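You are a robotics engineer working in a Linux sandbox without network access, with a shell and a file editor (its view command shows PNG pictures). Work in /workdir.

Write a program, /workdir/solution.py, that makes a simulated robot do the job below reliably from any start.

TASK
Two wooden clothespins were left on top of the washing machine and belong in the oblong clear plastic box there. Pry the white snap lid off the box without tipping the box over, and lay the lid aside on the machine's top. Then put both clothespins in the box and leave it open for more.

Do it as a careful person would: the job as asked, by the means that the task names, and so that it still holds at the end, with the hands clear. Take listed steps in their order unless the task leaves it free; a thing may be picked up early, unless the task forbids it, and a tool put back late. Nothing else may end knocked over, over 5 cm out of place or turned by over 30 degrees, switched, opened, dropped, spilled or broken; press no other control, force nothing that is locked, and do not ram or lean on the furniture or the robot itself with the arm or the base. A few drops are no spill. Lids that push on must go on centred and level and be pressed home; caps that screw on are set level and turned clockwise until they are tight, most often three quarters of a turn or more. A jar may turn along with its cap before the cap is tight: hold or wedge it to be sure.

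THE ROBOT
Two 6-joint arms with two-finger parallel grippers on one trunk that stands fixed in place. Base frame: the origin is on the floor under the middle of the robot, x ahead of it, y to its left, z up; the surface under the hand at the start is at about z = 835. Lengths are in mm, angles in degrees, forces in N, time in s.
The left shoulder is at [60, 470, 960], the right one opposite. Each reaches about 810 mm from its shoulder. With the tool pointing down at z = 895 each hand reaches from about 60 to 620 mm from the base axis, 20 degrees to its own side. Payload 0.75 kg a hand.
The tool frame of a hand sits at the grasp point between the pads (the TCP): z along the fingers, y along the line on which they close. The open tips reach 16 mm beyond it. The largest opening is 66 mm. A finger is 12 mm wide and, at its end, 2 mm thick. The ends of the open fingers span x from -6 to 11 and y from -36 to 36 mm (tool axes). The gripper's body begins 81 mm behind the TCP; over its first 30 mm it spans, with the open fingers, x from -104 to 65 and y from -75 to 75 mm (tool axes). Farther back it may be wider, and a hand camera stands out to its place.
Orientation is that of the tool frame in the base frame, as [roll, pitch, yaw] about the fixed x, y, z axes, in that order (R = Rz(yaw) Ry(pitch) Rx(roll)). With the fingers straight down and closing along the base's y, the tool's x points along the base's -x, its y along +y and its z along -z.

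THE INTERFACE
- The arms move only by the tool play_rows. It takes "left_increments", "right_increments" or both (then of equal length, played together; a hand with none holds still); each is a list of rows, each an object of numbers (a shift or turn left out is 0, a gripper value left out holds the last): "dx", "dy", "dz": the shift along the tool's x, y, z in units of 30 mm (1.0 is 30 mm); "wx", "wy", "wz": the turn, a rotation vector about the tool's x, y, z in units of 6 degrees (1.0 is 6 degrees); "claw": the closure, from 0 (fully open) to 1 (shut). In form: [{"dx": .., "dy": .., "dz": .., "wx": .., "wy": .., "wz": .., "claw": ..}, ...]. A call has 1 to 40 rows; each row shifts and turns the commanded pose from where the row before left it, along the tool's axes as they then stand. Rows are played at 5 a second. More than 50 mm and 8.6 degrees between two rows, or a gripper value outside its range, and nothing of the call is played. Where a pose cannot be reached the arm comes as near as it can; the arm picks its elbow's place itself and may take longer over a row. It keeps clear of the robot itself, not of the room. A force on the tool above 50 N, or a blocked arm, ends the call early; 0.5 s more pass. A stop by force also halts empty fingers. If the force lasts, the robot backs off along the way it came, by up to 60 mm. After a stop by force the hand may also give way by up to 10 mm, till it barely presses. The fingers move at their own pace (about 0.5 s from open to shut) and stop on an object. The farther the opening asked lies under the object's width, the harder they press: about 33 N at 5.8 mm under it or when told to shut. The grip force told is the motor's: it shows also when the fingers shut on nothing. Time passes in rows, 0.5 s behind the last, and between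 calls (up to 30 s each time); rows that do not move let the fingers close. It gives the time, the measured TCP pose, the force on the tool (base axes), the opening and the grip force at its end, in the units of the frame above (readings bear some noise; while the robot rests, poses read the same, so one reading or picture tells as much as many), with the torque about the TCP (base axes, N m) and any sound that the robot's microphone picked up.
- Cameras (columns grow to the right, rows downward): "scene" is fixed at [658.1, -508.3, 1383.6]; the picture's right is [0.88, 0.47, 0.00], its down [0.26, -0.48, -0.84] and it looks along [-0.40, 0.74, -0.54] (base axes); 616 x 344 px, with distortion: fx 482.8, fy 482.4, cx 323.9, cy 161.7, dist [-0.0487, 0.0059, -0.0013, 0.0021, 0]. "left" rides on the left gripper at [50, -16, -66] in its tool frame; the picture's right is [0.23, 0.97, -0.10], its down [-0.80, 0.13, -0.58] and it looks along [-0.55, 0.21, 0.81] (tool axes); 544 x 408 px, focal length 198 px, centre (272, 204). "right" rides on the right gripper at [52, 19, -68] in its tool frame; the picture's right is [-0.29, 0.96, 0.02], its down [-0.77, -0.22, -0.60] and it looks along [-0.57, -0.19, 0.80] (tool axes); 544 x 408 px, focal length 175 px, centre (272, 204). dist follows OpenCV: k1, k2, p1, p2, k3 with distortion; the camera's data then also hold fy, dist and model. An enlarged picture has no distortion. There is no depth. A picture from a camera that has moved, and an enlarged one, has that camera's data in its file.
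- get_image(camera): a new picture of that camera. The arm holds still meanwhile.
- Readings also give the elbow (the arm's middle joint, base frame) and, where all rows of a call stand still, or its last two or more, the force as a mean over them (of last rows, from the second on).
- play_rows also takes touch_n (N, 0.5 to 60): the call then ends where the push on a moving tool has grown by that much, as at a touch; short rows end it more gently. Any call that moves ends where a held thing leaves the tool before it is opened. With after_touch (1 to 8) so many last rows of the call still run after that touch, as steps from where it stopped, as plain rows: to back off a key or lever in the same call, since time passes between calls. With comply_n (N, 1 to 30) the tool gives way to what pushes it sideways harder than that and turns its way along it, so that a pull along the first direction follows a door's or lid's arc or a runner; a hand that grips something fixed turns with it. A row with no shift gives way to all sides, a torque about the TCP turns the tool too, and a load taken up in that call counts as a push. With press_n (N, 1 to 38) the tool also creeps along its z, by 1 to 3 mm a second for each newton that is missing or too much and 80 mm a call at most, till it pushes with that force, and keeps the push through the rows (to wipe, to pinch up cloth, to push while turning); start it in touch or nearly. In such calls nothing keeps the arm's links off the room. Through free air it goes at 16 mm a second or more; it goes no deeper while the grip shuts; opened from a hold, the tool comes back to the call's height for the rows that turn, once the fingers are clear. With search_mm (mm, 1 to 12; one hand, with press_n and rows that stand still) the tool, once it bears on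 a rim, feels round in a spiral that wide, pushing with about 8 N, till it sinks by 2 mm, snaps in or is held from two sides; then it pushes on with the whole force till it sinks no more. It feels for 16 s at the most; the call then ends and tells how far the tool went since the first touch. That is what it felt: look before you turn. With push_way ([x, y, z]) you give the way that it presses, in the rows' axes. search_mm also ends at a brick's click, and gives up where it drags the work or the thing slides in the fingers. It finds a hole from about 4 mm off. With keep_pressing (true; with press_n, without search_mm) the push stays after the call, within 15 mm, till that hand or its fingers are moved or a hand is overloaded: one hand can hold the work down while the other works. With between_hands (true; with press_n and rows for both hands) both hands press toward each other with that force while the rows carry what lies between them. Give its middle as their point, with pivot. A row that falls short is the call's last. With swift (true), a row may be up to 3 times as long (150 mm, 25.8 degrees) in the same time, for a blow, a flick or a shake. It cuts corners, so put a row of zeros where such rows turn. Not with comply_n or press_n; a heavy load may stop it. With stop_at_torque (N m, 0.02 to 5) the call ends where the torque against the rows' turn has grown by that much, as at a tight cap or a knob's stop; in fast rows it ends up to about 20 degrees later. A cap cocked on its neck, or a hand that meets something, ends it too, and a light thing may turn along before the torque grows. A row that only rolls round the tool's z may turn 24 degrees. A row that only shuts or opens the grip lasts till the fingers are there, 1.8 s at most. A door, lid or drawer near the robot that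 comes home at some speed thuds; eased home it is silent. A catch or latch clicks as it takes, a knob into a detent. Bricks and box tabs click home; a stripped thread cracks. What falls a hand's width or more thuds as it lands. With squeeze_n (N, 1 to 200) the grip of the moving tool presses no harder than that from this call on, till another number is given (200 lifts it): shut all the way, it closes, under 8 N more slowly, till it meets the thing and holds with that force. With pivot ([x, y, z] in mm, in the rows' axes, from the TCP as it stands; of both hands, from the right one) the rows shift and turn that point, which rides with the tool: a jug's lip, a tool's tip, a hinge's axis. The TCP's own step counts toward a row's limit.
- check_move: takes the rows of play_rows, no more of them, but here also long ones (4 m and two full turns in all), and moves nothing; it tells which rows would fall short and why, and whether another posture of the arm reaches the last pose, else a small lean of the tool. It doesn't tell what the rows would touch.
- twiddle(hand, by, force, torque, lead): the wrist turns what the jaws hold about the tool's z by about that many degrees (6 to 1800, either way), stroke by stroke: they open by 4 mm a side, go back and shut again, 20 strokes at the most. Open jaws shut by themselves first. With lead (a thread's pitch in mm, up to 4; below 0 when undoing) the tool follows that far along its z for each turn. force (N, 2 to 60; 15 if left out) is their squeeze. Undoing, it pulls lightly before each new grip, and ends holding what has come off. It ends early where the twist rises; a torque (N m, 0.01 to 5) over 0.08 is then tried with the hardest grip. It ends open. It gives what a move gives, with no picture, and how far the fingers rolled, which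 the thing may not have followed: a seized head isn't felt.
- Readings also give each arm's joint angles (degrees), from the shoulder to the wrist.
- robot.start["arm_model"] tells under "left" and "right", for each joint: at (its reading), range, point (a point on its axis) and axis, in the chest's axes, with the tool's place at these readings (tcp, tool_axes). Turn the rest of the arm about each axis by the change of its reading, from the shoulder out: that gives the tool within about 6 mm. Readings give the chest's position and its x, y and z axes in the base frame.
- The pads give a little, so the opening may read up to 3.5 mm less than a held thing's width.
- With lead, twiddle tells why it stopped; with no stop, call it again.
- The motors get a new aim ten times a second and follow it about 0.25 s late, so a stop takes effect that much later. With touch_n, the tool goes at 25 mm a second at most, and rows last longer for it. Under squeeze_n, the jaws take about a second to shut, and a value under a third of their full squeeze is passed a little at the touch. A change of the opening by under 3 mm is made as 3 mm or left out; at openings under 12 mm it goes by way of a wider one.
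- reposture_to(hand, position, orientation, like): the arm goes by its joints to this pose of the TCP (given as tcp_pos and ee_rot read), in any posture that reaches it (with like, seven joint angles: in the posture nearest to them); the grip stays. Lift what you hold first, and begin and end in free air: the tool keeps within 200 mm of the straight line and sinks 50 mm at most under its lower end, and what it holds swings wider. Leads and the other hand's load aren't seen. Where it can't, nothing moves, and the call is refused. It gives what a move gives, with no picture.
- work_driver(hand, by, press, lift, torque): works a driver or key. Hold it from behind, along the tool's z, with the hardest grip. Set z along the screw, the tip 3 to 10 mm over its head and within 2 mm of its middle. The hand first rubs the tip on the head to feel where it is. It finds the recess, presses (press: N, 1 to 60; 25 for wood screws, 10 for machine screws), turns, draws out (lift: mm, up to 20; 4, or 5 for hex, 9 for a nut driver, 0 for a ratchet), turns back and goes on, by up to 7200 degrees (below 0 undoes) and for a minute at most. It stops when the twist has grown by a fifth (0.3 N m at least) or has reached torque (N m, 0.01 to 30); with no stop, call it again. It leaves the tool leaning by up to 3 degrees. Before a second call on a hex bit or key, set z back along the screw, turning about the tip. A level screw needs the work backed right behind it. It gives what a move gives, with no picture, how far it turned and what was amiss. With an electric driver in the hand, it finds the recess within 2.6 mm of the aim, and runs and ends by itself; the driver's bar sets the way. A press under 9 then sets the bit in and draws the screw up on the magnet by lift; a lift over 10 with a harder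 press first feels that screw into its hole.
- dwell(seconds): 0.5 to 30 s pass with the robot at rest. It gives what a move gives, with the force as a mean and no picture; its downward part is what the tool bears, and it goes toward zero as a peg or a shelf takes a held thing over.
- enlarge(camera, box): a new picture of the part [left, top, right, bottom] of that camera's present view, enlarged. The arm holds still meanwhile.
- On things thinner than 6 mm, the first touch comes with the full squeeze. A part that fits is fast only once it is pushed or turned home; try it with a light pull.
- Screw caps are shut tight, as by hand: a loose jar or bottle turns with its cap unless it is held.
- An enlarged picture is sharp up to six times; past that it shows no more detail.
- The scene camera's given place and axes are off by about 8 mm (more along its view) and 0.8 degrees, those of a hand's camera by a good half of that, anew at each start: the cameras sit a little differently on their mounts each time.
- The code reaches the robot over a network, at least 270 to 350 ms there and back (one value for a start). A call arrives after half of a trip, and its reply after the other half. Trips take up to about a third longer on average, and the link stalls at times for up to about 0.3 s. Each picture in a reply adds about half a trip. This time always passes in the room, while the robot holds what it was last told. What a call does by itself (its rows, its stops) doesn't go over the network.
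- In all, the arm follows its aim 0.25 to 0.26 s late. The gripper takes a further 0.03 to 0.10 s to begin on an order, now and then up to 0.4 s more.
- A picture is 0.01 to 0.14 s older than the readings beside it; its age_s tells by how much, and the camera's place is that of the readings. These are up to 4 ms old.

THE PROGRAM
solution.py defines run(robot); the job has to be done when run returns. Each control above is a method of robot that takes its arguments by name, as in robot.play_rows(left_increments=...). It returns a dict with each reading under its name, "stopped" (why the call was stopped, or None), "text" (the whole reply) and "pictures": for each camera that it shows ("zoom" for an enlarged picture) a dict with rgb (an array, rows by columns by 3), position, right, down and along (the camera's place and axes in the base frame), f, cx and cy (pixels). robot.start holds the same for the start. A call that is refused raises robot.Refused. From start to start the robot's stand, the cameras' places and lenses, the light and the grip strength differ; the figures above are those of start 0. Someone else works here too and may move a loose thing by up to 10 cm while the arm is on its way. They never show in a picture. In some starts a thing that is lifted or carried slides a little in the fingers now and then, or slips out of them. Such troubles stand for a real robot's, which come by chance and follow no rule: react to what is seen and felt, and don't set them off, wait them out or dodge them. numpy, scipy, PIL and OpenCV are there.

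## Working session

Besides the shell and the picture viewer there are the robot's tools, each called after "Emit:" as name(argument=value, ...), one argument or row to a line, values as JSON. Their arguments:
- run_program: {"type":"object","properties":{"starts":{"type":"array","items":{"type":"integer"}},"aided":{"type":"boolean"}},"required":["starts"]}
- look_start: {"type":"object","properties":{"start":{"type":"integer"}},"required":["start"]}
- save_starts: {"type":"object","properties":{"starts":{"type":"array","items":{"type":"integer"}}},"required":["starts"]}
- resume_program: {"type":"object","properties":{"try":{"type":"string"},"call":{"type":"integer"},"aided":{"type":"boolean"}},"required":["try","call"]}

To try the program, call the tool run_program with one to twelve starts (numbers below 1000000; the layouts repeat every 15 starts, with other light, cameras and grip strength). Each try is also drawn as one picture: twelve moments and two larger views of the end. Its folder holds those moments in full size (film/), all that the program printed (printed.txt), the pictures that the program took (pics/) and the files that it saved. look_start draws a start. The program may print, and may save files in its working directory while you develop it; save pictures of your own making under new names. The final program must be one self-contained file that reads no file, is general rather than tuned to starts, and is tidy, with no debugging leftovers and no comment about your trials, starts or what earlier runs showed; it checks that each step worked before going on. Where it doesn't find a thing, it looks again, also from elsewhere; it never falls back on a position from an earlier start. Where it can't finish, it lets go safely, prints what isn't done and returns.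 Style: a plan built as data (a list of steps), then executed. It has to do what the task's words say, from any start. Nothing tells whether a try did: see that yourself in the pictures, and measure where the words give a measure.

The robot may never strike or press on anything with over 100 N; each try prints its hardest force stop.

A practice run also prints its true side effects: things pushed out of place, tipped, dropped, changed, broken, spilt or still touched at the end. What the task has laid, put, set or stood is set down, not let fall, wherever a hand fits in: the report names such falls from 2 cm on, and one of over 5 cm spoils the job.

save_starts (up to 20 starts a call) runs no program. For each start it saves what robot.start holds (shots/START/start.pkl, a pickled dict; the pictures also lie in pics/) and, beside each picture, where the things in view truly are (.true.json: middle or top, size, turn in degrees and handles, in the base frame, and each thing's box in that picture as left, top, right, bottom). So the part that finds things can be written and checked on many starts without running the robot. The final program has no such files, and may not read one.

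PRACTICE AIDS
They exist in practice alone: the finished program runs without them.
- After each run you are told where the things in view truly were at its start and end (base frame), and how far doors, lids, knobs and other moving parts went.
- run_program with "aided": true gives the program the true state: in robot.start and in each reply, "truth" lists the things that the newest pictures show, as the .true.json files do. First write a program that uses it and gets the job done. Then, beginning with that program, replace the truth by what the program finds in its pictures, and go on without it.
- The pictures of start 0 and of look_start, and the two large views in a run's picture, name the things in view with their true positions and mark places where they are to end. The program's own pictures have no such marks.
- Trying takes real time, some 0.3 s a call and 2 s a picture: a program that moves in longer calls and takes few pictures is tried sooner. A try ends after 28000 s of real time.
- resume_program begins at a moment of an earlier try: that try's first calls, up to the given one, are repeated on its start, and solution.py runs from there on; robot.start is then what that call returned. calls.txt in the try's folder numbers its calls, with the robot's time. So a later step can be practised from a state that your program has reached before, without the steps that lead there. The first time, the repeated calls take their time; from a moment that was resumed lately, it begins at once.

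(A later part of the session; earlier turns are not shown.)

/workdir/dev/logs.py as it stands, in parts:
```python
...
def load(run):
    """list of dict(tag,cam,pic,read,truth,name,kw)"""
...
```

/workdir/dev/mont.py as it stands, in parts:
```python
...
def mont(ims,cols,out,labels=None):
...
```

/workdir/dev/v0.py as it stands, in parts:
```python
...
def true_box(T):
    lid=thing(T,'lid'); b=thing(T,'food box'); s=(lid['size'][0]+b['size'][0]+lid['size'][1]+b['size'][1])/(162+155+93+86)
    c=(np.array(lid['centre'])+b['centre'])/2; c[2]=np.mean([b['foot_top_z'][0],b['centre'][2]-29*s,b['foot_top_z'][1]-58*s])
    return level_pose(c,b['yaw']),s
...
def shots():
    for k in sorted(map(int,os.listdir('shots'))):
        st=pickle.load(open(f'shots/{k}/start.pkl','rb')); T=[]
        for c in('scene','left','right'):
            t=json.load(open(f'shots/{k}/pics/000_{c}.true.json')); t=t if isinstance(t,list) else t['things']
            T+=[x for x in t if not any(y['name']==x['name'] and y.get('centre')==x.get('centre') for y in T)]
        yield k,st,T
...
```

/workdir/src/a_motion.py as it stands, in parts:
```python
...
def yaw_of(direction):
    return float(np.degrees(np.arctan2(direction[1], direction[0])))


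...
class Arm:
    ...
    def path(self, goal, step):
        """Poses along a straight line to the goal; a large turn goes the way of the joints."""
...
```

```bash
cd /workdir && cat src/a_motion.py
```

```text
"""Pry the lid off the clear box, lay it aside and put both clothespins in the box.

Lengths are in mm, angles in degrees. The arms read their pose some millimetres and degrees off,
so every contact is aimed with the camera of the hand that makes it.
"""
import itertools
from dataclasses import astuple, dataclass, replace
from functools import cached_property

import cv2
import numpy as np
from scipy import ndimage
from scipy.optimize import least_squares
from scipy.spatial.transform import Rotation

UP = np.array([0.0, 0.0, 1.0])
FULL_GAP = 66.0
TIP = np.array([3.4, 0.0, 16.0])        # middle between the fingertips, in the tool frame


class Setback(Exception):
    """A step did not work out; the text says how."""


# ---------------------------------------------------------------- geometry

def unit(v):
    v = np.asarray(v, float)
    return v / np.maximum(np.linalg.norm(v, axis=-1, keepdims=True), 1e-9)


def turn(vector):
    """Rotation matrix of a rotation vector."""
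    return Rotation.from_rotvec(np.asarray(vector, float), degrees=True).as_matrix()


def turn_vector(matrix):
    return Rotation.from_matrix(matrix).as_rotvec(degrees=True)


def heading(yaw):
    return np.array([np.cos(np.radians(yaw)), np.sin(np.radians(yaw)), 0.0])


def yaw_of(direction):
    return float(np.degrees(np.arctan2(direction[1], direction[0])))


@dataclass(frozen=True)
class Pose:
    p: np.ndarray
    R: np.ndarray

    def at(self, points):
        """Points of this frame, in the outer frame."""
        return np.asarray(points, float) @ self.R.T + self.p

    def local(self, points):
        return (np.asarray(points, float) - self.p) @ self.R

    def __matmul__(self, other):
        return Pose(self.at(other.p), self.R @ other.R)

    def inverse(self):
        return Pose(-self.p @ self.R, self.R.T)

    def shifted(self, by):
        return Pose(self.p + by, self.R)

    def turned(self, vector, about):
        R = turn(vector)
        return Pose(about + R @ (self.p - about), R @ self.R)


def level_pose(point, yaw):
    return Pose(np.asarray(point, float), turn(UP * yaw))


def tool_pose(point, yaw, dip, roll=0.0, tool_point=TIP):
    """The pose that has tool_point at point, with the fingers heading along yaw and dipping
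    below the level. Without roll they close level and the hand's camera is underneath."""
    ahead = heading(yaw)
    z = ahead * np.cos(np.radians(dip)) - UP * np.sin(np.radians(dip))
    y = np.cross(UP, ahead)
    R = np.column_stack([np.cross(y, z), y, z]) @ turn(UP * roll)
    return Pose(np.asarray(point, float) - R @ tool_point, R)


# ---------------------------------------------------------------- arms

class Chain:
    """Kinematics of one arm."""
    JOINTS = [0, 1, 3, 4, 5, 6]

    def __init__(self, start, side):
        model, chest = start["arm_model"][side], np.array(start["chest position"])
        self.rest = np.array(model["at"])[self.JOINTS]
        self.limits = np.array(model["range"])[self.JOINTS]
        self.points = np.array(model["point"])[self.JOINTS] + chest
        self.axes = unit(np.array(model["axis"])[self.JOINTS])
        self.tool = Pose(np.array(model["tcp"]) + chest,
                         Rotation.from_matrix(np.array(model["tool_axes"]).T).as_matrix())
        self.shoulder, elbow, wrist = self.points[[1, 2, 4]]
        self.wrist = self.tool.local(wrist)
        self.length = np.linalg.norm(elbow - self.shoulder) + np.linalg.norm(wrist - elbow)

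    def forward(self, q):
        """The tool's pose and its Jacobian (mm and degrees per degree)."""
        link, points, axes = Pose(np.zeros(3), np.eye(3)), [], []
        turns = turn(self.axes * (q - self.rest)[:, None])
        for point, axis, R in zip(self.points, self.axes, turns):
            points.append(link.at(point))
            axes.append(link.R @ axis)
            link = link @ Pose(point - R @ point, R)
        tool = link @ self.tool
        shifts = np.radians(np.cross(axes, tool.p - np.array(points)))
        return tool, np.vstack([shifts.T, np.array(axes).T])

    def solve(self, pose, q):
        """The joint angles near q that reach the pose."""
        q = np.array(q, float)
        for _ in range(60):
            tool, jacobian = self.forward(q)
            miss = np.r_[pose.p - tool.p, turn_vector(pose.R @ tool.R.T)]
            if np.abs(miss).max() < 1e-3:
                break
            step = np.linalg.solve(jacobian.T @ jacobian + 1e-4 * np.eye(6), jacobian.T @ miss)
            q += step * min(1.0, 15.0 / np.abs(step).max())
            q[2] = max(q[2], self.limits[2, 0])
        return q

    def posture(self, pose):
        """The joint angles of the pose with the wrist bent the usual way."""
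        q = self.solve(pose, self.rest)
        if q[4] < 0:
            q[3:] = q[3] + 180, -q[4], q[5] + 180
        return (q + 180) % 360 - 180

    def slack(self, pose):
        """How much farther the arm could stretch at this pose."""
        return self.length - np.linalg.norm(pose.at(self.wrist) - self.shoulder)

    def reaches(self, pose, slack=8.0):
        if self.slack(pose) < slack:
            return False
        q = self.posture(pose)
        return bool(q[4] > 10 and np.all(q > self.limits[:, 0] + 3) and np.all(q < self.limits[:, 1] - 3))

    def within_reach(self, pose, slack=5.0):
        """The pose, drawn level toward the shoulder as far as the arm's length needs."""
        out = pose.at(self.wrist) - self.shoulder
        most = np.sqrt(max((self.length - slack) ** 2 - out[2] ** 2, 1.0))
        out[2] = 0.0
        return pose.shifted(-unit(out) * max(np.linalg.norm(out) - most, 0.0))


class Arm:
    """One soft arm. Its commands lead the wanted pose by what friction and a wanted push need."""
    SAG = np.array([0.03, -0.6, 0.0, 0.0, -0.17, 0.0])
    FRICTION = np.array([0.15, 1.2, 0.5, 0.22, 0.3, 0.12])
    STIFFNESS = np.array([3.0, 2.6, 4.0, 4.0, 4.0, 2.0])       # N m per degree

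    def __init__(self, rig, side):
        self.rig, self.side = rig, side
        self.sign = 1.0 if side == "left" else -1.0
        self.chain = Chain(rig.start, side)
        self.home = self.command = self.goal = self.pose
        self.sense = np.zeros(6)                # which way each joint moved last
        self.lead = np.array([self.SAG - self.FRICTION, self.SAG + self.FRICTION])
        self.push = np.zeros(3)

    @property
    def pose(self):
        read = self.rig.readings
        R = Rotation.from_euler("xyz", read[self.side + "_ee_rot"], degrees=True).as_matrix()
        return Pose(np.array(read[self.side + "_tcp_pos"], float), R)

    @property
    def joints(self):
        read = np.array(self.rig.readings[self.side + "_joint angles"])[Chain.JOINTS]
        return self.chain.solve(self.pose, read)

    @property
    def gap(self):
        return self.rig.readings[self.side + "_finger_gap"]

    def path(self, goal, step):
        """Poses along a straight line to the goal; a large turn goes the way of the joints."""
        origin = self.goal
        swing = turn_vector(origin.R.T @ goal.R)
        angle = np.linalg.norm(swing)
        if angle > 25:
            first, last = self.chain.solve(origin, self.joints), self.chain.posture(goal)
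            angle = max(angle, np.abs(last - first)[3:].sum() / 1.3)
        count = int(max(np.linalg.norm(goal.p - origin.p) / step, angle / min(5.0, step / 2)) + 1)
        poses = []
        for part in np.arange(1, count + 1) / count:
            if angle > 25:
                R = self.chain.forward(first + (last - first) * part)[0].R
            else:
                R = origin.R @ turn(swing * part)
            poses.append(self.chain.within_reach(Pose(origin.p + (goal.p - origin.p) * part, R)))
        return poses

    def rows(self, poses):
        q, rows = self.chain.solve(self.goal, self.joints), []
        for pose in poses:
            q, before = self.chain.solve(pose, q), q
            self.sense = np.clip(self.sense + (q - before) / 0.08, -1, 1)
            lead = (self.lead[0] * (1 - self.sense) + self.lead[1] * (1 + self.sense)) / 2
            torque = np.degrees(self.chain.forward(q)[1][:3]).T @ self.push / 1000
            command = self.chain.forward(q + lead + torque / self.STIFFNESS)[0]
            change = self.command.inverse() @ command
            swing = turn_vector(change.R)
            parts = int(max(np.linalg.norm(swing) / 8.4, np.linalg.norm(change.p) / 48) + 1)
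            for k in range(parts):
                values = np.r_[change.p @ turn(swing * k / parts) / 30, swing / 6] / parts
                rows.append(dict(zip(("dx", "dy", "dz", "wx", "wy", "wz"), map(float, values))))
            self.command, self.goal = command, pose
        return rows

    def learn_friction(self, before):
        """After a move through free air, correct the lead of the joints that moved."""
        now = self.joints
        miss = np.clip(self.chain.solve(self.goal, now) - now, -0.6, 0.6)
        for j in np.flatnonzero((np.abs(now - before) > 0.6) & (np.abs(self.sense) == 1)):
            self.lead[int(self.sense[j] > 0), j] += 0.5 * miss[j]


class Rig:
    """The robot, its newest readings and what it has heard."""

    def __init__(self, robot):
        self.robot = robot
        self.start = self.readings = robot.start
        self.heard = []
        self.left, self.right = Arm(self, "left"), Arm(self, "right")
        self.arms = (self.left, self.right)

    def play(self, rows, **options):
        """Play rows of one or both arms; the shorter list is filled up with rest."""
        count = max(map(len, rows.values()))
        rows = {arm.side + "_increments": some + [{"dx": 0.0}] * (count - len(some))
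                for arm, some in rows.items()}
        for first in range(0, count, 40):
            reply = self.robot.play_rows(**{key: some[first:first + 40] for key, some in rows.items()},
                                         **options)
            self.readings = reply
            if reply.get("heard"):
                self.heard.append(str(reply["heard"]))
            trouble = reply["stopped"] or next((key for key in reply if "out of reach" in key), None)
            if trouble:
                for arm in self.arms:
                    arm.command = arm.goal = arm.pose
                    arm.push = np.zeros(3)
                raise Setback(f"a move ended early ({trouble})")

    def move(self, goals, step=25.0, free=True):
        """Take each arm through its pose or list of poses. free: nothing is touched on the way."""
        before, rows = {arm: arm.joints for arm in goals}, {}
        for arm, poses in goals.items():
            rows[arm] = []
            for pose in [poses] if isinstance(poses, Pose) else poses:
                rows[arm] += arm.rows(arm.path(arm.chain.within_reach(pose), step))
        self.play(rows)
        if free:
            for arm in goals:
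                arm.learn_friction(before[arm])

    def grip(self, arm, gap, squeeze=200):
        self.play({arm: [{"claw": float(np.clip(1 - gap / FULL_GAP, 0, 1))}]}, squeeze_n=squeeze)
        return arm.gap
```

```bash
cd /workdir && cat src/b_vision.py src/c_shapes.py src/d_camera.py
```

```text
# ---------------------------------------------------------------- pictures

class View:
    """An undistorted picture and the camera that took it."""
    DIRECTIONS = 16

    def __init__(self, picture):
        self.rgb = np.asarray(picture["rgb"], np.float32)
        self.size = np.array(self.rgb.shape[1::-1])
        self.camera = Pose(np.array(picture["position"], float),
                           np.column_stack([picture[axis] for axis in ("right", "down", "along")]))
        self.focal = picture["f"]
        self.centre = np.array([picture["cx"], picture["cy"]]) - 0.5
        self.hidden = np.ones(self.rgb.shape[:2], np.uint8)
        self.hidden[3:-3, 3:-3] = 0

    def pixels(self, points):
        local = self.camera.local(points)
        return local[..., :2] / np.maximum(local[..., 2:], 1.0) * self.focal + self.centre

    def rays(self, pixels):
        flat = (np.asarray(pixels, float) - self.centre) / self.focal
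        return unit(np.concatenate([flat, np.ones_like(flat[..., :1])], -1)) @ self.camera.R.T

    def on_level(self, pixels, height):
        """The points at that height which the pixels show."""
        rays = self.rays(pixels)
        return self.camera.p + rays * (height - self.camera.p[2]) / np.minimum(rays[..., 2:], -1e-3)

    def read(self, image, pixels):
        place = np.clip(np.round(pixels), 0, self.size - 1).astype(int)
        return image[place[..., 1], place[..., 0]]

    def hide(self, points):
        """Note that a convex thing with these corners blocks the view."""
        hull = cv2.convexHull(np.round(self.pixels(points)).astype(np.int32))
        cv2.polylines(cv2.fillConvexPoly(self.hidden, hull, 1), [hull], True, 1, 7)

    def scale_at(self, point):
        """Pixels per mm."""
        return self.focal / max(self.camera.local(point)[2], 1.0)

    @cached_property
    def slopes(self):
        """The slope of the brightness along columns and rows, in units of the picture's grain."""
        light = np.log(cv2.GaussianBlur(self.rgb.mean(2), (0, 0), 1.0) + 25)
        slopes = np.stack(np.gradient(light)[::-1], -1)
        grain = np.median(np.linalg.norm(slopes, axis=-1)[light > np.median(light)])
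        return slopes / (2 * grain + 0.002)

    @cached_property
    def edge_maps(self):
        """For each direction, 0 to 1: whether the picture gets brighter that way within 2 pixels."""
        steep = np.linalg.norm(self.slopes, axis=-1)
        clear = steep ** 2 / (steep ** 2 + 1.5)
        maps = []
        for yaw in np.arange(self.DIRECTIONS) * 360 / self.DIRECTIONS:
            facing = np.maximum(self.slopes @ heading(yaw)[:2].astype(np.float32), 0) / (steep + 1e-6)
            maps.append(cv2.dilate(clear * facing ** 16, np.ones((5, 5), np.uint8))[::2, ::2])
        maps = np.array(maps)
        return np.maximum(maps - cv2.blur(maps.mean(0), (5, 5)), 0)


# ---------------------------------------------------------------- fitting shapes to edges

@dataclass(frozen=True)
class Part:
    """A convex part of a shape, given by points on it. A shape lists its parts front to back."""
    points: np.ndarray
    weight: float = 1.0
    dark: bool = False                  # darker than what surrounds it
    opaque: bool = True
    facing: np.ndarray = None           # a face that is seen only from this side


@dataclass(frozen=True)
class Doubt:
    """How far a pose may be from a guess."""
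    level: float
    height: float
    yaw: float
    tilt: float

    @property
    def sizes(self):
        return np.array([self.level, self.level, self.height, self.tilt, self.tilt, self.yaw])


@dataclass(frozen=True)
class Outline:
    points: np.ndarray                  # in the base frame
    pixels: np.ndarray
    normals: np.ndarray                 # outward, in the picture
    weights: np.ndarray
    dark: np.ndarray
    seen: float                         # the share of it that the picture shows


def outline(view, shape, pose, spacing=5.0):
    """Points along the edges that a shape at that pose shows in the view."""
    eye, covers, columns = pose.local(view.camera.p), [], []
    for part in shape:
        if part.facing is not None and unit(eye - part.points.mean(0)) @ part.facing < 0.15:
            continue
        points = pose.at(part.points)
        hull = cv2.convexHull(view.pixels(points).astype(np.float32), returnPoints=False)[:, 0]
        points = points[np.r_[hull, hull[0]]]
        corners = view.pixels(points)
        sides = np.diff(corners, axis=0)
        outward = unit(sides[:, ::-1] * (1, -1))
        way = np.r_[0, np.cumsum(np.minimum(np.linalg.norm(sides, axis=1), 600))]
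        marks = np.arange(spacing / 2, way[-1], spacing)
        samples = np.column_stack([np.interp(marks, way, axis) for axis in points.T])
        pixels = view.pixels(samples)
        keep = np.ones(len(marks), bool)
        for normals, offsets in covers:
            keep &= (pixels @ normals.T - offsets).max(1) > 2
        if part.opaque:
            covers.append((outward, (outward * corners[:-1]).sum(1)))
        columns.append((samples[keep], pixels[keep], outward[np.searchsorted(way, marks) - 1][keep],
                        np.full(keep.sum(), part.weight), np.full(keep.sum(), part.dark)))
    columns = [np.concatenate(column) for column in zip(*columns)]
    seen = view.read(view.hidden, columns[1]) == 0
    return Outline(*(column[seen] for column in columns), seen.sum() / max(len(seen), 1))


def edges_near(view, line, reach):
    """For each point of an outline: how far out the nearest edge lies, and how clear it is."""
    steps = np.arange(-reach - 0.5, reach + 0.6, 0.5)
    along = line.normals[:, ::-1] * (1, -1)
    places = line.pixels[:, None] + line.normals[:, None] * steps[:, None]
    slopes = sum(cv2.remap(view.slopes, (places + along[:, None] * aside).astype(np.float32), None,
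                           cv2.INTER_LINEAR) for aside in (-2, 0, 2)) / 3
    rise = np.einsum("nkc,nc->nk", slopes, line.normals)
    rise = np.where(line.dark[:, None], np.maximum(rise, 0), np.abs(rise))
    square = (rise / (np.linalg.norm(slopes, axis=-1) + 1e-6))[:, 1:-1] ** 8
    before, peak, after = rise[:, :-2], rise[:, 1:-1], rise[:, 2:]
    clear = peak ** 2 / (peak ** 2 + 1) * square * (peak >= before) * (peak > after)
    offsets = steps[1:-1] + 0.25 * (after - before) / np.maximum(2 * peak - before - after, 1e-6)
    best = np.arange(len(clear)), np.argmax(clear * (1 - 0.5 * (steps[1:-1] / reach) ** 2), axis=1)
    return np.clip(offsets[best], -reach, reach), clear[best]


def nudged(pose, change):
    return Pose(pose.p + change[:3], turn(change[3:]) @ pose.R)


def refine(view, shape, pose, guess, doubt, reaches=(8, 6, 5, 4, 3, 3, 2, 2)):
    """Draw the outline onto the edges near it. Gives the pose and the share of it that has edges."""
    for reach in reaches:
        line = outline(view, shape, pose)
        if len(line.points) < 10:
            return pose, 0.0
        offsets, clear = edges_near(view, line, reach)
        local = view.camera.local(line.points)
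        slant = np.einsum("nc,nc->n", line.normals, local[:, :2] / local[:, 2:])
        shifts = np.c_[line.normals, -slant] * view.focal / local[:, 2:] @ view.camera.R.T
        jacobian = np.c_[shifts, np.radians(np.cross(line.points - pose.p, shifts))]
        strayed = np.r_[pose.p - guess.p, turn_vector(pose.R @ guess.R.T)]
        hold, change = 6 / doubt.sizes ** 2, np.zeros(6)
        for _ in range(3):
            trust = line.weights * clear / (1 + ((offsets - jacobian @ change) / (0.4 * reach)) ** 2) ** 2
            change = np.linalg.solve(jacobian.T * trust @ jacobian + np.diag(hold),
                                     jacobian.T * trust @ offsets - hold * strayed)
        pose = nudged(pose, change)
    match = clear * np.exp(-((offsets - jacobian @ change) / 1.5) ** 2)
    return pose, float(np.average(match, weights=line.weights))


def slide(view, shape, pose, distance):
    """Slide the outline over the picture by up to that many mm. Gives the best match and its shift."""
    line = outline(view, shape, pose, spacing=8.0)
    if len(line.points) < 10:
        return 0.0, np.zeros(2)
    maps, count = view.edge_maps, View.DIRECTIONS
    reach = int(min(distance * view.scale_at(pose.p) / 2, 60)) + 1
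    ways = np.round(np.arctan2(line.normals[:, 1], line.normals[:, 0]) / (2 * np.pi) * count).astype(int)
    total = np.zeros((2 * reach + 1, 2 * reach + 1), np.float32)
    for (x, y), way, weight, dark in zip(np.round(line.pixels / 2).astype(int) - reach, ways,
                                         line.weights, line.dark):
        window = maps[:, max(y, 0):y + len(total), max(x, 0):x + len(total)]
        match = window[way] if dark else np.maximum(window[way], window[way - count // 2])
        total[max(-y, 0):, max(-x, 0):][:match.shape[0], :match.shape[1]] += weight * match
    _, best, _, place = cv2.minMaxLoc(cv2.blur(total, (3, 3)))
    return best / line.weights.sum() * np.sqrt(line.seen), (np.array(place) - reach) * 2.0


def slid(view, shape, pose, doubt):
    """The pose, moved to where its outline matches best when slid over the picture, and the match."""
    match, shift = slide(view, shape, pose, min(doubt.level, 60))
    ray = view.rays(view.pixels(pose.p) + shift)
    ease = ray / doubt.sizes[:3] ** 2
    return Pose(view.camera.p + ray * ((pose.p - view.camera.p) @ ease) / (ray @ ease), pose.R), match


def locate(view, shape, guess, doubt, tries=100):
    """The pose near the guess at which the shape fits the picture best, and how well (0 to 1)."""
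    def merit(fit):
        return fit[1] * np.sqrt(outline(view, shape, fit[0]).seen)

    draws = np.random.default_rng(0).uniform(-1, 1, (tries, 6))
    draws[0] = 0.0
    rough = sorted((slid(view, shape, nudged(guess, draw * doubt.sizes), doubt) for draw in draws),
                   key=lambda fit: -fit[1])
    best = max((refine(view, shape, pose, guess, doubt) for pose, _ in rough[:10]), key=merit)
    close = Doubt(*np.minimum(astuple(doubt), (6, 6, 3, 3)))
    for draw in draws[:10]:
        pose, _ = slid(view, shape, nudged(best[0], draw * close.sizes), close)
        best = max(best, refine(view, shape, pose, guess, doubt), key=merit)
    return refine(view, shape, best[0], guess, doubt, reaches=(3, 2, 2))


# ---------------------------------------------------------------- the things

def ring(length, width, radius, height):
    """A level rectangle with round corners."""
    angles = np.radians(np.add.outer([0, 90, 180, 270], np.linspace(0, 90, 6)))
    corners = np.array([[1, 1], [-1, 1], [-1, -1], [1, -1]]) * (length / 2 - radius, width / 2 - radius)
    flat = corners[:, None] + radius * np.stack([np.cos(angles), np.sin(angles)], -1)
    return np.c_[flat.reshape(-1, 2), np.full(24, height)]


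def scaled(shape, scale):
    return [replace(part, points=part.points * scale) for part in shape]


# The box's frame: x along it, toward the robot's left, and z up from the middle of its foot.
TAB_FACE, TAB_FOOT, TAB_TOP, TAB_WIDTH = 81.3, 40.0, 60.4, 47.2
TABS = [Part(np.array([[end * TAB_FACE, side * TAB_WIDTH / 2, z] for side in (1, -1) for z in (TAB_FOOT, TAB_TOP)]),
             weight=2.0, dark=True, facing=np.array([end, 0.0, 0.0])) for end in (1, -1)]
LID = TABS + [Part(np.vstack([ring(162.5, 93, 28.3, 49), ring(162.5, 93, 28.3, 63.2), ring(148.5, 79, 21.3, 65)]))]
BODY = np.vstack([ring(134.5, 63.5, 18, 0), ring(141, 70, 21.3, 4.6), ring(145, 79.7, 22.6, 52)])
SHUT_BOX = LID + [Part(BODY, weight=0.7)]

FINGER = np.array([[-1.4, -0.2, 16], [8.2, -0.2, 16], [8.2, 1.3, 16], [-31.8, 8, -70], [21.5, 30.5, -50]])


def fingers(gap):
    """The fingers as their own camera sees them, in the tool frame."""
    return [Part((FINGER + (0, gap / 2, 0)) * (1, side, 1), dark=True) for side in (1, -1)]


class Camera:
    """One of the robot's cameras; arm is the one that it rides on, if any."""

    def __init__(self, rig, name, arm=None):
        self.robot, self.name, self.arm = rig.robot, name, arm
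        self.wide = View(rig.start["pictures"][name])
        self.mount = arm.pose.inverse() @ self.wide.camera if arm else None
        self.error = Pose(np.zeros(3), np.eye(3))       # its true place, in the frame of its given one

    def look(self, points, margin=0.0, hide_fingers=True):
        """An enlarged picture that takes in the points and so many mm around them."""
        if self.arm:
            self.wide.camera = self.arm.pose @ self.mount @ self.error
        size = self.wide.size
        around = np.vstack([points + margin * way for way in np.vstack([np.eye(3), -np.eye(3)])])
        pixels = np.clip(self.wide.pixels(around), 0, size)
        half = size / 2 * np.clip((np.ptp(pixels, axis=0) / size).max(), 0.25, 1.0)
        middle = np.clip((pixels.min(0) + pixels.max(0)) / 2, half, size - half)
        box = [int(round(value)) for value in (*(middle - half), *(middle + half))]
        view = View(self.robot.enlarge(camera=self.name, box=box)["pictures"]["zoom"])
        if self.arm:
            tool = view.camera @ self.mount.inverse()
            view.camera = view.camera @ self.error
            for finger in fingers(self.arm.gap) if hide_fingers else []:
                view.hide(tool.at(finger.points))
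        return view

    def find(self, shape, guess, doubt, tries=100):
        points = guess.at(np.vstack([part.points for part in shape]))
        view = self.look(points, margin=min(doubt.level, 120))
        return Sighting(*locate(view, shape, guess, doubt, tries), view)

    def calibrate(self):
        """Find the camera's true place on its hand from where it sees the fingers."""
        self.error = Pose(np.zeros(3), np.eye(3))
        shape = fingers(self.arm.gap)
        tips = self.arm.pose.at([finger.points[0] for finger in shape])
        view = self.look(tips, margin=30, hide_fingers=False)
        tool = view.camera @ self.mount.inverse()
        seen, match = locate(view, shape, tool, Doubt(12, 12, 0.7, 0.7))
        if match > 0.6:
            self.error = view.camera.inverse() @ tool @ seen.inverse() @ view.camera
        return match > 0.6


@dataclass(frozen=True)
class Sighting:
    pose: Pose
    match: float
    view: View
```

```bash
cd /workdir && cat dev/spy.py dev/c2.py dev/c3.py dev/v0.py dev/logs.py dev/mk.sh
```

```text
import pickle, time
np.set_printoptions(precision=1,suppress=True,linewidth=200)
class Spy:
    def __init__(s,robot):
        global SPY; SPY=s
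        s.r=robot; s.start=robot.start; s.Refused=robot.Refused; s.log=[]; s.truth=None; s.tag=''; s.note('start',{},robot.start); s.n=0
    def note(s,name,kw,rep):
        if 'truth' in rep: s.truth=rep['truth']
        d={k:v for k,v in rep.items() if k not in('pictures','text')}
        d['pictures']={c:{k:(v if k!='rgb' else cv2.imencode('.png',v)[1]) for k,v in p.items()} for c,p in rep.get('pictures',{}).items()}
        s.log.append((name,{k:v for k,v in kw.items() if 'incr' not in k},s.tag,d))
    def save(s): pickle.dump(s.log,open('log.pkl','wb'))
    def __getattr__(s,name):
        def f(**kw):
            rep=getattr(s.r,name)(**kw); s.note(name,kw,rep); return rep
        return f
    def thing(s,name,k=0): return [t for t in s.truth if t['name']==name and 'centre' in t][k]
    def state(s,*names):
        return ' '.join(f"{t['name'][-3:]}{[int(v) for v in t['centre']]}y{t['yaw']:.0f}t{t['tilt']:.0f}".replace(' ','') for t in s.truth or [] if t['name'][-3:] in(names or('box','lid')) and 'centre' in t and 'yaw' in t)
_locate=locate
def locate(view,shape,guess,doubt,tries=100):
    pose,m=_locate(view,shape,guess,doubt,tries)
    im=np.ascontiguousarray(view.rgb[:,:,::-1].astype(np.uint8))
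    for p in outline(view,shape,pose).pixels: cv2.circle(im,tuple(np.round(p*16).astype(int).tolist()),12,(0,0,255),-1,cv2.LINE_AA,4)
    cv2.putText(im,f'{SPY.n} {SPY.tag} {m:.2f}',(5,im.shape[0]-8),0,0.6,(0,255,0),2); cv2.imwrite(f'fit{SPY.n:02d}.jpg',im); SPY.n+=1
    SPY.log[-1][1].setdefault('fits',[]).append(dict(camera=astuple(view.camera),guess=astuple(guess),doubt=astuple(doubt),pose=astuple(pose),match=m,hidden=cv2.imencode('.png',view.hidden)[1],tries=tries,shape=[astuple(p) for p in shape]))
    return pose,m
LOWER_TIP=TIP+(0,33,0)
def run(robot):
    r=Spy(robot); rig=Rig(r); L,R=rig.arms
    scene=Camera(rig,'scene'); cam={a:Camera(rig,a.side,a) for a in rig.arms}
    def say(*a): print(*a,r.state(),'|',L.pose.p-L.goal.p,R.pose.p-R.goal.p,round(R.gap,1),rig.heard)
    try:
        r.tag='cal'; ok=[c.calibrate() for c in cam.values()]
        r.tag='scene'; s=scene.find(SHUT_BOX,level_pose([450,-40,845],90),Doubt(180,25,35,.7),600); box=level_pose(s.pose.p,yaw_of(s.pose.R[:,0])); k=1.0
        def hold(back=0,up=0): return tool_pose([-72.5*k-back,0,31.5*k+up],0,39)
        def lever(back=0,up=0,dip=21): return tool_pose([72*k+back,0,31.5*k+up],180,dip,-90,LOWER_TIP)
        rig.move({R:box@hold(85,115),L:box@lever(85,90)})
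        r.tag='far'; far={a:cam[a].find(SHUT_BOX,box,Doubt(35,35,8,5),200) for a in rig.arms}
        rig.move({R:far[R].pose@hold(32,6),L:far[L].pose@lever(35,8)},step=15)
        r.tag='near'; near={a:cam[a].find(SHUT_BOX,far[a].pose,Doubt(15,15,1.5,1)) for a in rig.arms}
        ks=[]
        for a in rig.arms:
            t=[x.pose.at([a.sign*81,0,50])-x.view.camera.p for x in(far[a],near[a])]; ks.append(np.linalg.norm(far[a].view.camera.p-near[a].view.camera.p)/np.linalg.norm(t[0]-t[1]))
        k=np.mean(ks); shape=scaled(SHUT_BOX,k)
        print(ok,'scale',np.round(ks,3).tolist(),round(r.thing('lid')['size'][0]/162,3),[round(x.match,2) for x in(s,*far.values(),*near.values())])
        B={a:Pose(x.view.camera.p+k*(x.pose.p-x.view.camera.p),x.pose.R) for a,x in near.items()}
        rig.move({R:[B[R]@hold(15),B[R]@hold()]},step=5,free=False); say('in')
        rig.grip(R,0); say('grip')
        r.tag='grip'; x=cam[R].find(shape,B[R],Doubt(12,12,2,2)); print('tip in box',x.pose.local(R.pose.at(TIP)))
        x=cam[L].find(shape,B[L],Doubt(15,10,5,3)); b=x.pose
        rig.move({L:[b@lever(18),b@lever(-1)]},step=5,free=False); say('under')
        r.tag='under'; x=cam[L].find(shape,b,Doubt(8,8,2,2)); print('lever in box',x.pose.local(L.pose.at(LOWER_TIP)))
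        rig.move({L:b@lever(-1,7)},step=2,free=False); say('rise')
        u=box.R[:,0]
        for F,dip in((8,21),(14,21),(20,21),(20,27),(20,33),(26,39),(30,45)):
            L.push=-u*F; R.push=u*F
            rig.move({L:b@lever(-1,7,dip),R:R.goal},step=4,free=False); say(F,dip)
            if 'pop' in ' '.join(rig.heard): break
        r.tag='pop'; cam[L].look(b.at(BODY),20)
        L.push=R.push=np.zeros(3)
        rig.move({L:b@lever(2,7,dip),R:R.goal},step=4,free=False); say('unload')
        rig.move({L:[b@lever(4,2,dip),b@lever(30,2,dip)]},step=5,free=False); say('out')
        rig.move({R:R.goal.shifted(UP*40)},step=5,free=False); say('lift')
        r.tag='lifted'; cam[L].look(b.at(BODY),30); cam[R].look(b.at(BODY),30)
        spot=B[R].shifted(box.R@[-70,-120,0])
        rig.move({R:spot@hold(0,40),L:b@lever(85,90)},step=12); say('carried')
        x=cam[R].find(scaled(LID,k),spot.shifted(UP*40),Doubt(12,12,5,5)); print('tip in lid',x.pose.local(R.pose.at(TIP)),round(x.match,2))
        rig.move({R:spot@tool_pose([-72.5*k,0,-3],0,44)},step=6,free=False); say('down')
        rig.grip(R,66); say('open')
        rig.move({R:[spot@tool_pose([-105,0,15],0,44),spot@tool_pose([-120,0,120],0,44)]},step=12); say('away')
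        r.tag='openscene'; scene.look(box.at(BODY),120)
        for dip,back,up in((60,70,150),(60,40,90),(75,40,120),(90,20,120)):
            rig.move({L:box@tool_pose([back,0,up],180,dip)}); r.tag='openhand'; cam[L].look(box.at(BODY),25)
    finally: r.save()
LOWER_TIP=TIP+(0,33,0)
EXPS=[('pitch',11,12),('roll',11,12),('pitch',15,12),('roll',15,12)]
def run(robot):
    r=Spy(robot); rig=Rig(r); L,R=rig.arms; out=open('out.txt','w')
    scene=Camera(rig,'scene'); cam={a:Camera(rig,a.side,a) for a in rig.arms}
    def say(*a): print(*a,r.state('box'),'|',L.pose.p-L.goal.p,np.array(rig.readings['left_ft_force']),rig.heard[-1:],file=out,flush=True)
    try:
        r.tag='cal'; ok=[c.calibrate() for c in cam.values()]
        r.tag='scene'; s=scene.find(SHUT_BOX,level_pose([450,-40,845],90),Doubt(180,25,35,.7),600); box=level_pose(s.pose.p,yaw_of(s.pose.R[:,0])); k=r.thing('lid')['size'][0]/162; shape=scaled(SHUT_BOX,k)
        def hold(back=0,up=0): return tool_pose([-72.5*k-back,0,33*k+up],0,39)
        def lever(back=0,up=0,dip=21,yaw=0): return tool_pose([72*k+back,3,31.5*k+up],180+yaw,dip,-90,np.array([8.2,33,16.]))
        rig.move({R:box@hold(85,115),L:box@lever(85,90)})
        far={a:cam[a].find(shape,box,Doubt(35,35,8,5),200) for a in rig.arms}
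        rig.move({R:far[R].pose@hold(32,6),L:far[L].pose@lever(35,8)},step=15)
        B=cam[R].find(shape,far[R].pose,Doubt(15,15,1.5,1)).pose; b=far[L].pose
        rig.move({R:[B@hold(15),B@hold()]},step=5,free=False); rig.grip(R,0); say('grip'); u=box.R[:,0]; Rg=R.goal
        def tip(): return cam[L].find(shape,b,Doubt(10,10,4,4),40).pose.local(L.pose.at([8.2,33,16.]))/k
        for name in EXPS:
            kind,dip,yaw=name
            rig.move({L:b@lever(30,5,17,yaw)},step=12)
            b=cam[L].find(shape,b,Doubt(15,10,5,3)).pose; rig.heard.clear()
            z=1; z2=15
            rig.move({L:[b@lever(18,z,17,yaw),b@lever(3,z,17,yaw)]},step=5,free=False)
            rig.move({L:b@lever(3,z2,dip,yaw)},step=3,free=False); say(name,'rise',tip()); base=b@lever(-1,z2-2,dip,yaw); c=base.at([8.2,33,16.])
            for F in(4,7,11,15,20):
                L.push=-u*F; R.push=u*F
                try:
                    rig.move({L:base,R:Rg},step=4,free=False); say(F,tip())
                    if not rig.heard:
                        rig.move({L:base.turned(-b.R[:,0]*22,c) if kind=='roll' else b@lever(-1,z2-2,dip+14,yaw)},step=8,free=False); say(F,'stroke',tip())
                except Setback as e: say(str(e)[:90]); break
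                if rig.heard: break
                L.push=R.push=np.zeros(3); rig.move({L:b@lever(1,z2,dip,yaw),R:Rg},step=10,free=False)
            print(name,F,rig.heard)
            L.push=R.push=np.zeros(3)
            rig.move({L:[b@lever(3,z2,dip,yaw),b@lever(4,z,17,yaw),b@lever(30,z,17,yaw)],R:Rg},step=8,free=False); say('out')
            if rig.heard:
                rig.move({L:[b@lever(30,60,50),b@lever(-55,60,50),b@lever(-55,36,50)]},step=12,free=False); L.push=-UP*22
                rig.move({L:L.goal},free=False); L.push=np.zeros(3)
                rig.move({L:[b@lever(-55,60,50),b@lever(30,60,50)]},step=12,free=False)
                if len(rig.heard)<2: break
    finally: r.save()
import sys; sys.path.insert(0,'/workdir/dev')
from logs import *
import time,json
for _f in('a_motion','b_vision','c_shapes'): exec(open(f'/workdir/src/{_f}.py').read())
def ring(length,width,radius,height):
    angles=np.radians(np.add.outer([0,90,180,270],np.linspace(0,90,6)))
    corners=np.array([[1,1],[-1,1],[-1,-1],[1,-1]])*(length/2-radius,width/2-radius)
    xy=corners[:,None]+radius*np.stack([np.cos(angles),np.sin(angles)],-1)
    return np.c_[xy.reshape(-1,2),np.full(24,height)]
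def draw(view,shape,pose,im=None,col=(0,0,255),s=1):
    if im is None: im=cv2.resize(view.rgb[:,:,::-1].astype(np.uint8),None,fx=s,fy=s,interpolation=cv2.INTER_CUBIC)
    l=outline(view,shape,pose)
    for p in l.pixels: cv2.circle(im,tuple(np.round(((p+.5)*s-.5)*16).astype(int)),12,col,-1,cv2.LINE_AA,4)
    return im
def thing(T,name,k=0): return [t for t in T if t['name']==name and 'centre' in t][k]
def true_box(T):
    lid=thing(T,'lid'); b=thing(T,'food box'); s=(lid['size'][0]+b['size'][0]+lid['size'][1]+b['size'][1])/(162+155+93+86)
    c=(np.array(lid['centre'])+b['centre'])/2; c[2]=np.mean([b['foot_top_z'][0],b['centre'][2]-29*s,b['foot_top_z'][1]-58*s])
    return level_pose(c,b['yaw']),s
def readpose(read,side): return Pose(np.array(read[side+'_tcp_pos'],float),Rotation.from_euler('xyz',read[side+'_ee_rot'],degrees=True).as_matrix())
import os
def shots():
    for k in sorted(map(int,os.listdir('shots'))):
        st=pickle.load(open(f'shots/{k}/start.pkl','rb')); T=[]
        for c in('scene','left','right'):
            t=json.load(open(f'shots/{k}/pics/000_{c}.true.json')); t=t if isinstance(t,list) else t['things']
            T+=[x for x in t if not any(y['name']==x['name'] and y.get('centre')==x.get('centre') for y in T)]
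        yield k,st,T
def fakezoom(p,box):
    h,w=p['rgb'].shape[:2]; l,t,r,b=box; z=w/(r-l); K=np.array([[p['f'],0,p['cx']-.5],[0,p.get('fy',p['f']),p['cy']-.5],[0,0,1]])
    q={k:v for k,v in p.items() if k not in('dist','fy')}; q['f']=p['f']*z; q['cx']=(p['cx']-l)*z; q['cy']=(p['cy']-t)*z
    m=cv2.initUndistortRectifyMap(K,np.array(p.get('dist',np.zeros(5))),None,np.array([[q['f'],0,q['cx']-.5],[0,q['f'],q['cy']-.5],[0,0,1]]),(w,h),cv2.CV_32FC1)
    q['rgb']=cv2.remap(p['rgb'],*m,cv2.INTER_CUBIC); return q
import pickle,glob,cv2,numpy as np,sys
sys.path.insert(0,'/workdir/dev'); sys.path.insert(0,'/workdir')
from mont import mont
np.set_printoptions(precision=1,suppress=True,linewidth=200)
def load(run):
    """list of dict(tag,cam,pic,read,truth,name,kw)"""
    L=pickle.load(open(run+'/log.pkl','rb')); out=[]; read=None; truth=None
    for name,kw,tag,d in L:
        if 'left_tcp_pos' in d: read=d
        if 'truth' in d: truth=d['truth']
        for c,p in d['pictures'].items():
            p=dict(p); p['rgb']=cv2.imdecode(p['rgb'],1)
            out.append(dict(tag=tag,cam=kw.get('camera',c),pic=p,read=read,truth=truth,name=name,kw=kw,start=L[0][3]))
    return out
cd /workdir; cat src/[a-d]_*.py dev/spy.py dev/$1.py > solution.py; python -c "import solution"
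```

View /workdir/start0/pics/000_scene.png

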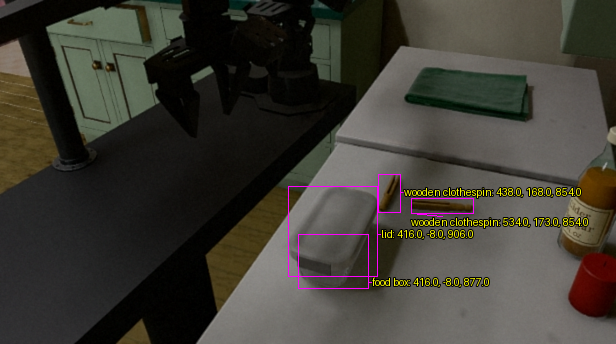

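```bash
cd /workdir && ls runs/015_start0 runs/015_start0/film && cat shots/0/pics/000_scene.true.json | head -c 3000; cat dev/mont.py; python - <<'E'
import sys; sys.path.insert(0,'dev')
from v0 import *
for k,st,T in shots():
    if k>14: break
    b,s=true_box(T)
    pins=[t for t in T if 'pin' in t['name'] or 'peg' in t['name']]
    print(k,round(s,3),b.p,round(yaw_of(b.R[:,0])),[(t['centre'],t.get('yaw'),t['size']) for t in pins])
E
```

```text
runs/015_start0:
calls.txt
film
film.png
fit00.jpg
fit01.jpg
fit02.jpg
fit03.jpg
fit04.jpg
fit05.jpg
fit06.jpg
fit07.jpg
fit08.jpg
fit09.jpg
fit10.jpg
log.pkl
pics
printed.txt
solution.py

runs/015_start0/film:
00_0s.png
01_11s.png
02_17s.png
03_23s.png
04_29s.png
05_34s.png
06_40s.png
07_47s.png
08_52s.png
09_61s.png
10_67s.png
11_68s.png
{"time_s": 0.0, "things": [{"name": "food box", "centre": [416.0, -8.0, 877.0], "size": [163.0, 90.0, 61.0], "yaw": 96.0, "tilt": 0, "foot_top_z": [847.0, 907.0], "box": [298, 234, 368, 288]}, {"name": "wooden clothespin", "centre": [438.0, 168.0, 854.0], "size": [105.0, 14.0, 14.0], "yaw": 96.0, "tilt": 0, "foot_top_z": [847.0, 861.0], "box": [378, 174, 400, 212]}, {"name": "wooden clothespin", "centre": [534.0, 173.0, 854.0], "size": [105.0, 14.0, 14.0], "yaw": -161.0, "tilt": 0, "foot_top_z": [847.0, 861.0], "box": [411, 198, 473, 213]}, {"name": "lid", "centre": [416.0, -8.0, 906.0], "size": [170.0, 98.0, 17.0], "yaw": 96.0, "tilt": 0, "foot_top_z": [898.0, 915.0], "box": [288, 186, 377, 276]}, {"name": "washing machine program dial", "centre": [290.0, 4.0, 773.0], "handles": [[288.0, 4.0, 773.0]], "moves": "turns", "axis": [0.99, 0.1, 0.0], "pivot": [300.0, 5.0, 773.0], "now": -0.0, "shut_open": [0.0, 315.0]}, {"name": "washing machine power button", "centre": [314.0, -149.0, 757.0],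 "handles": [[313.0, -149.0, 757.0]], "moves": "slides", "axis": [0.99, 0.1, 0.0], "now": -0.0, "shut_open": [0.0, 2.0]}, {"name": "washing machine soap drawer", "centre": [362.0, 193.0, 766.0], "handles": [[257.0, 187.0, 748.0]], "moves": "slides", "axis": [-0.99, -0.1, 0.0], "now": 0.0, "shut_open": [0.0, 200.0]}, {"name": "washing machine start button", "centre": [325.0, -254.0, 757.0], "handles": [[324.0, -254.0, 757.0]], "moves": "slides", "axis": [0.99, 0.1, 0.0], "now": -0.0, "shut_open": [0.0, 2.0]}]}import cv2,numpy as np,sys
def mont(ims,cols,out,labels=None):
    h=max(i.shape[0] for i in ims);w=max(i.shape[1] for i in ims)
    rows=(len(ims)+cols-1)//cols
    M=np.zeros((rows*h,cols*w,3),np.uint8)
    for k,i in enumerate(ims):
        i=i.copy()
        if labels: cv2.putText(i,str(labels[k]),(5,20),0,0.6,(0,255,255),2)
        M[k//cols*h:k//cols*h+i.shape[0],k%cols*w:k%cols*w+i.shape[1]]=i
    cv2.imwrite(out,M)
if __name__=='__main__':
    out=sys.argv[1];cols=int(sys.argv[2]);fs=sys.argv[3:]
    mont([cv2.imread(f) for f in fs],cols,out,[f.split('/')[-1][:-4] for f in fs])
0 1.05 [416.   -8.  846.5] 96 [([438.0, 168.0, 854.0], 96.0, [105.0, 14.0, 14.0]), ([534.0, 173.0, 854.0], -161.0, [105.0, 14.0, 14.0])]
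1 1.0 [438. -64. 843.] 93 [([470.0, 110.0, 850.0], 93.0, [100.0, 13.0, 13.0]), ([559.0, 108.0, 850.0], -176.0, [100.0, 13.0, 13.0])]
2 1.026 [ 434.  -131.   856.9] 85 [([488.0, 38.0, 864.0], 85.0, [103.0, 14.0, 14.0]), ([573.0, 15.0, 864.0], -179.0, [103.0, 14.0, 14.0])]
3 1.032 [ 430.  -175.   855.1] 84 [([487.0, -8.0, 862.0], 84.0, [103.0, 14.0, 14.0]), ([584.0, -25.0, 862.0], 179.0, [103.0, 14.0, 14.0])]
4 0.984 [402.  -52.  844.1] 85 [([458.0, 116.0, 851.0], 85.0, [99.0, 13.0, 13.0]), ([538.0, 118.0, 851.0], 178.0, [99.0, 13.0, 13.0])]
5 0.984 [466.  -48.  844.8] 91 [([502.0, 125.0, 851.0], 91.0, [98.0, 13.0, 13.0]), ([598.0, 135.0, 851.0], -159.0, [98.0, 13.0, 13.0])]
6 0.974 [438.  -86.  842.4] 92 [([472.0, 88.0, 849.0], 92.0, [97.0, 13.0, 13.0]), ([564.0, 85.0, 849.0], 178.0, [97.0, 13.0, 13.0])]
7 1.032 [421.  -63.  850.1] 90 [([463.0, 109.0, 857.0], 90.0, [103.0, 14.0, 14.0]), ([562.0, 110.0, 857.0], 168.0, [103.0, 14.0, 14.0])]
8 0.99 [406.   41.  854.3] 97 [([425.0, 217.0, 861.0], 97.0, [99.0, 13.0, 13.0]), ([519.0, 212.0, 861.0], 167.0, [99.0, 13.0, 13.0])]
9 1.032 [439.  -59.  857.4] 91 [([475.0, 115.0, 864.0], 91.0, [103.0, 14.0, 14.0]), ([569.0, 109.0, 864.0], -166.0, [103.0, 14.0, 14.0])]
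10 1.0 [ 454.  -101.   845.3] 85 [([508.0, 68.0, 852.0], 85.0, [100.0, 13.0, 13.0]), ([605.0, 56.0, 852.0], -176.0, [100.0, 13.0, 13.0])]
11 1.008 [451.  -56.  853.8] 96 [([472.0, 119.0, 861.0], 96.0, [101.0, 13.0, 13.0]), ([545.0, 130.0, 861.0], -173.0, [101.0, 13.0, 13.0])]
12 1.0 [480. -64. 851.] 93 [([510.0, 111.0, 858.0], 93.0, [100.0, 13.0, 13.0]), ([605.0, 119.0, 858.0], -166.0, [100.0, 13.0, 13.0])]
13 1.0 [461. -64. 846.] 96 [([482.0, 112.0, 853.0], 96.0, [100.0, 13.0, 13.0]), ([580.0, 114.0, 853.0], 173.0, [100.0, 13.0, 13.0])]
14 1.008 [477.  -41.  849.8] 94 [([504.0, 134.0, 857.0], 94.0, [101.0, 13.0, 13.0]), ([579.0, 147.0, 857.0], -180.0, [101.0, 13.0, 13.0])]
```

```bash
cd /workdir && python - <<'E'
import sys; sys.path.insert(0,'dev')
from v0 import *
L=load('runs/015_start0')
ims=[];lab=[]
for x in L:
    if x['tag'] in('lifted','openscene','openhand') and x['name']=='enlarge':
        ims.append(x['pic']['rgb'][:,:,::-1]);lab.append(x['tag']+' '+x['cam'])
mont(ims,3,'dev/m1.png',lab)
E
```

```text
(no output)
```

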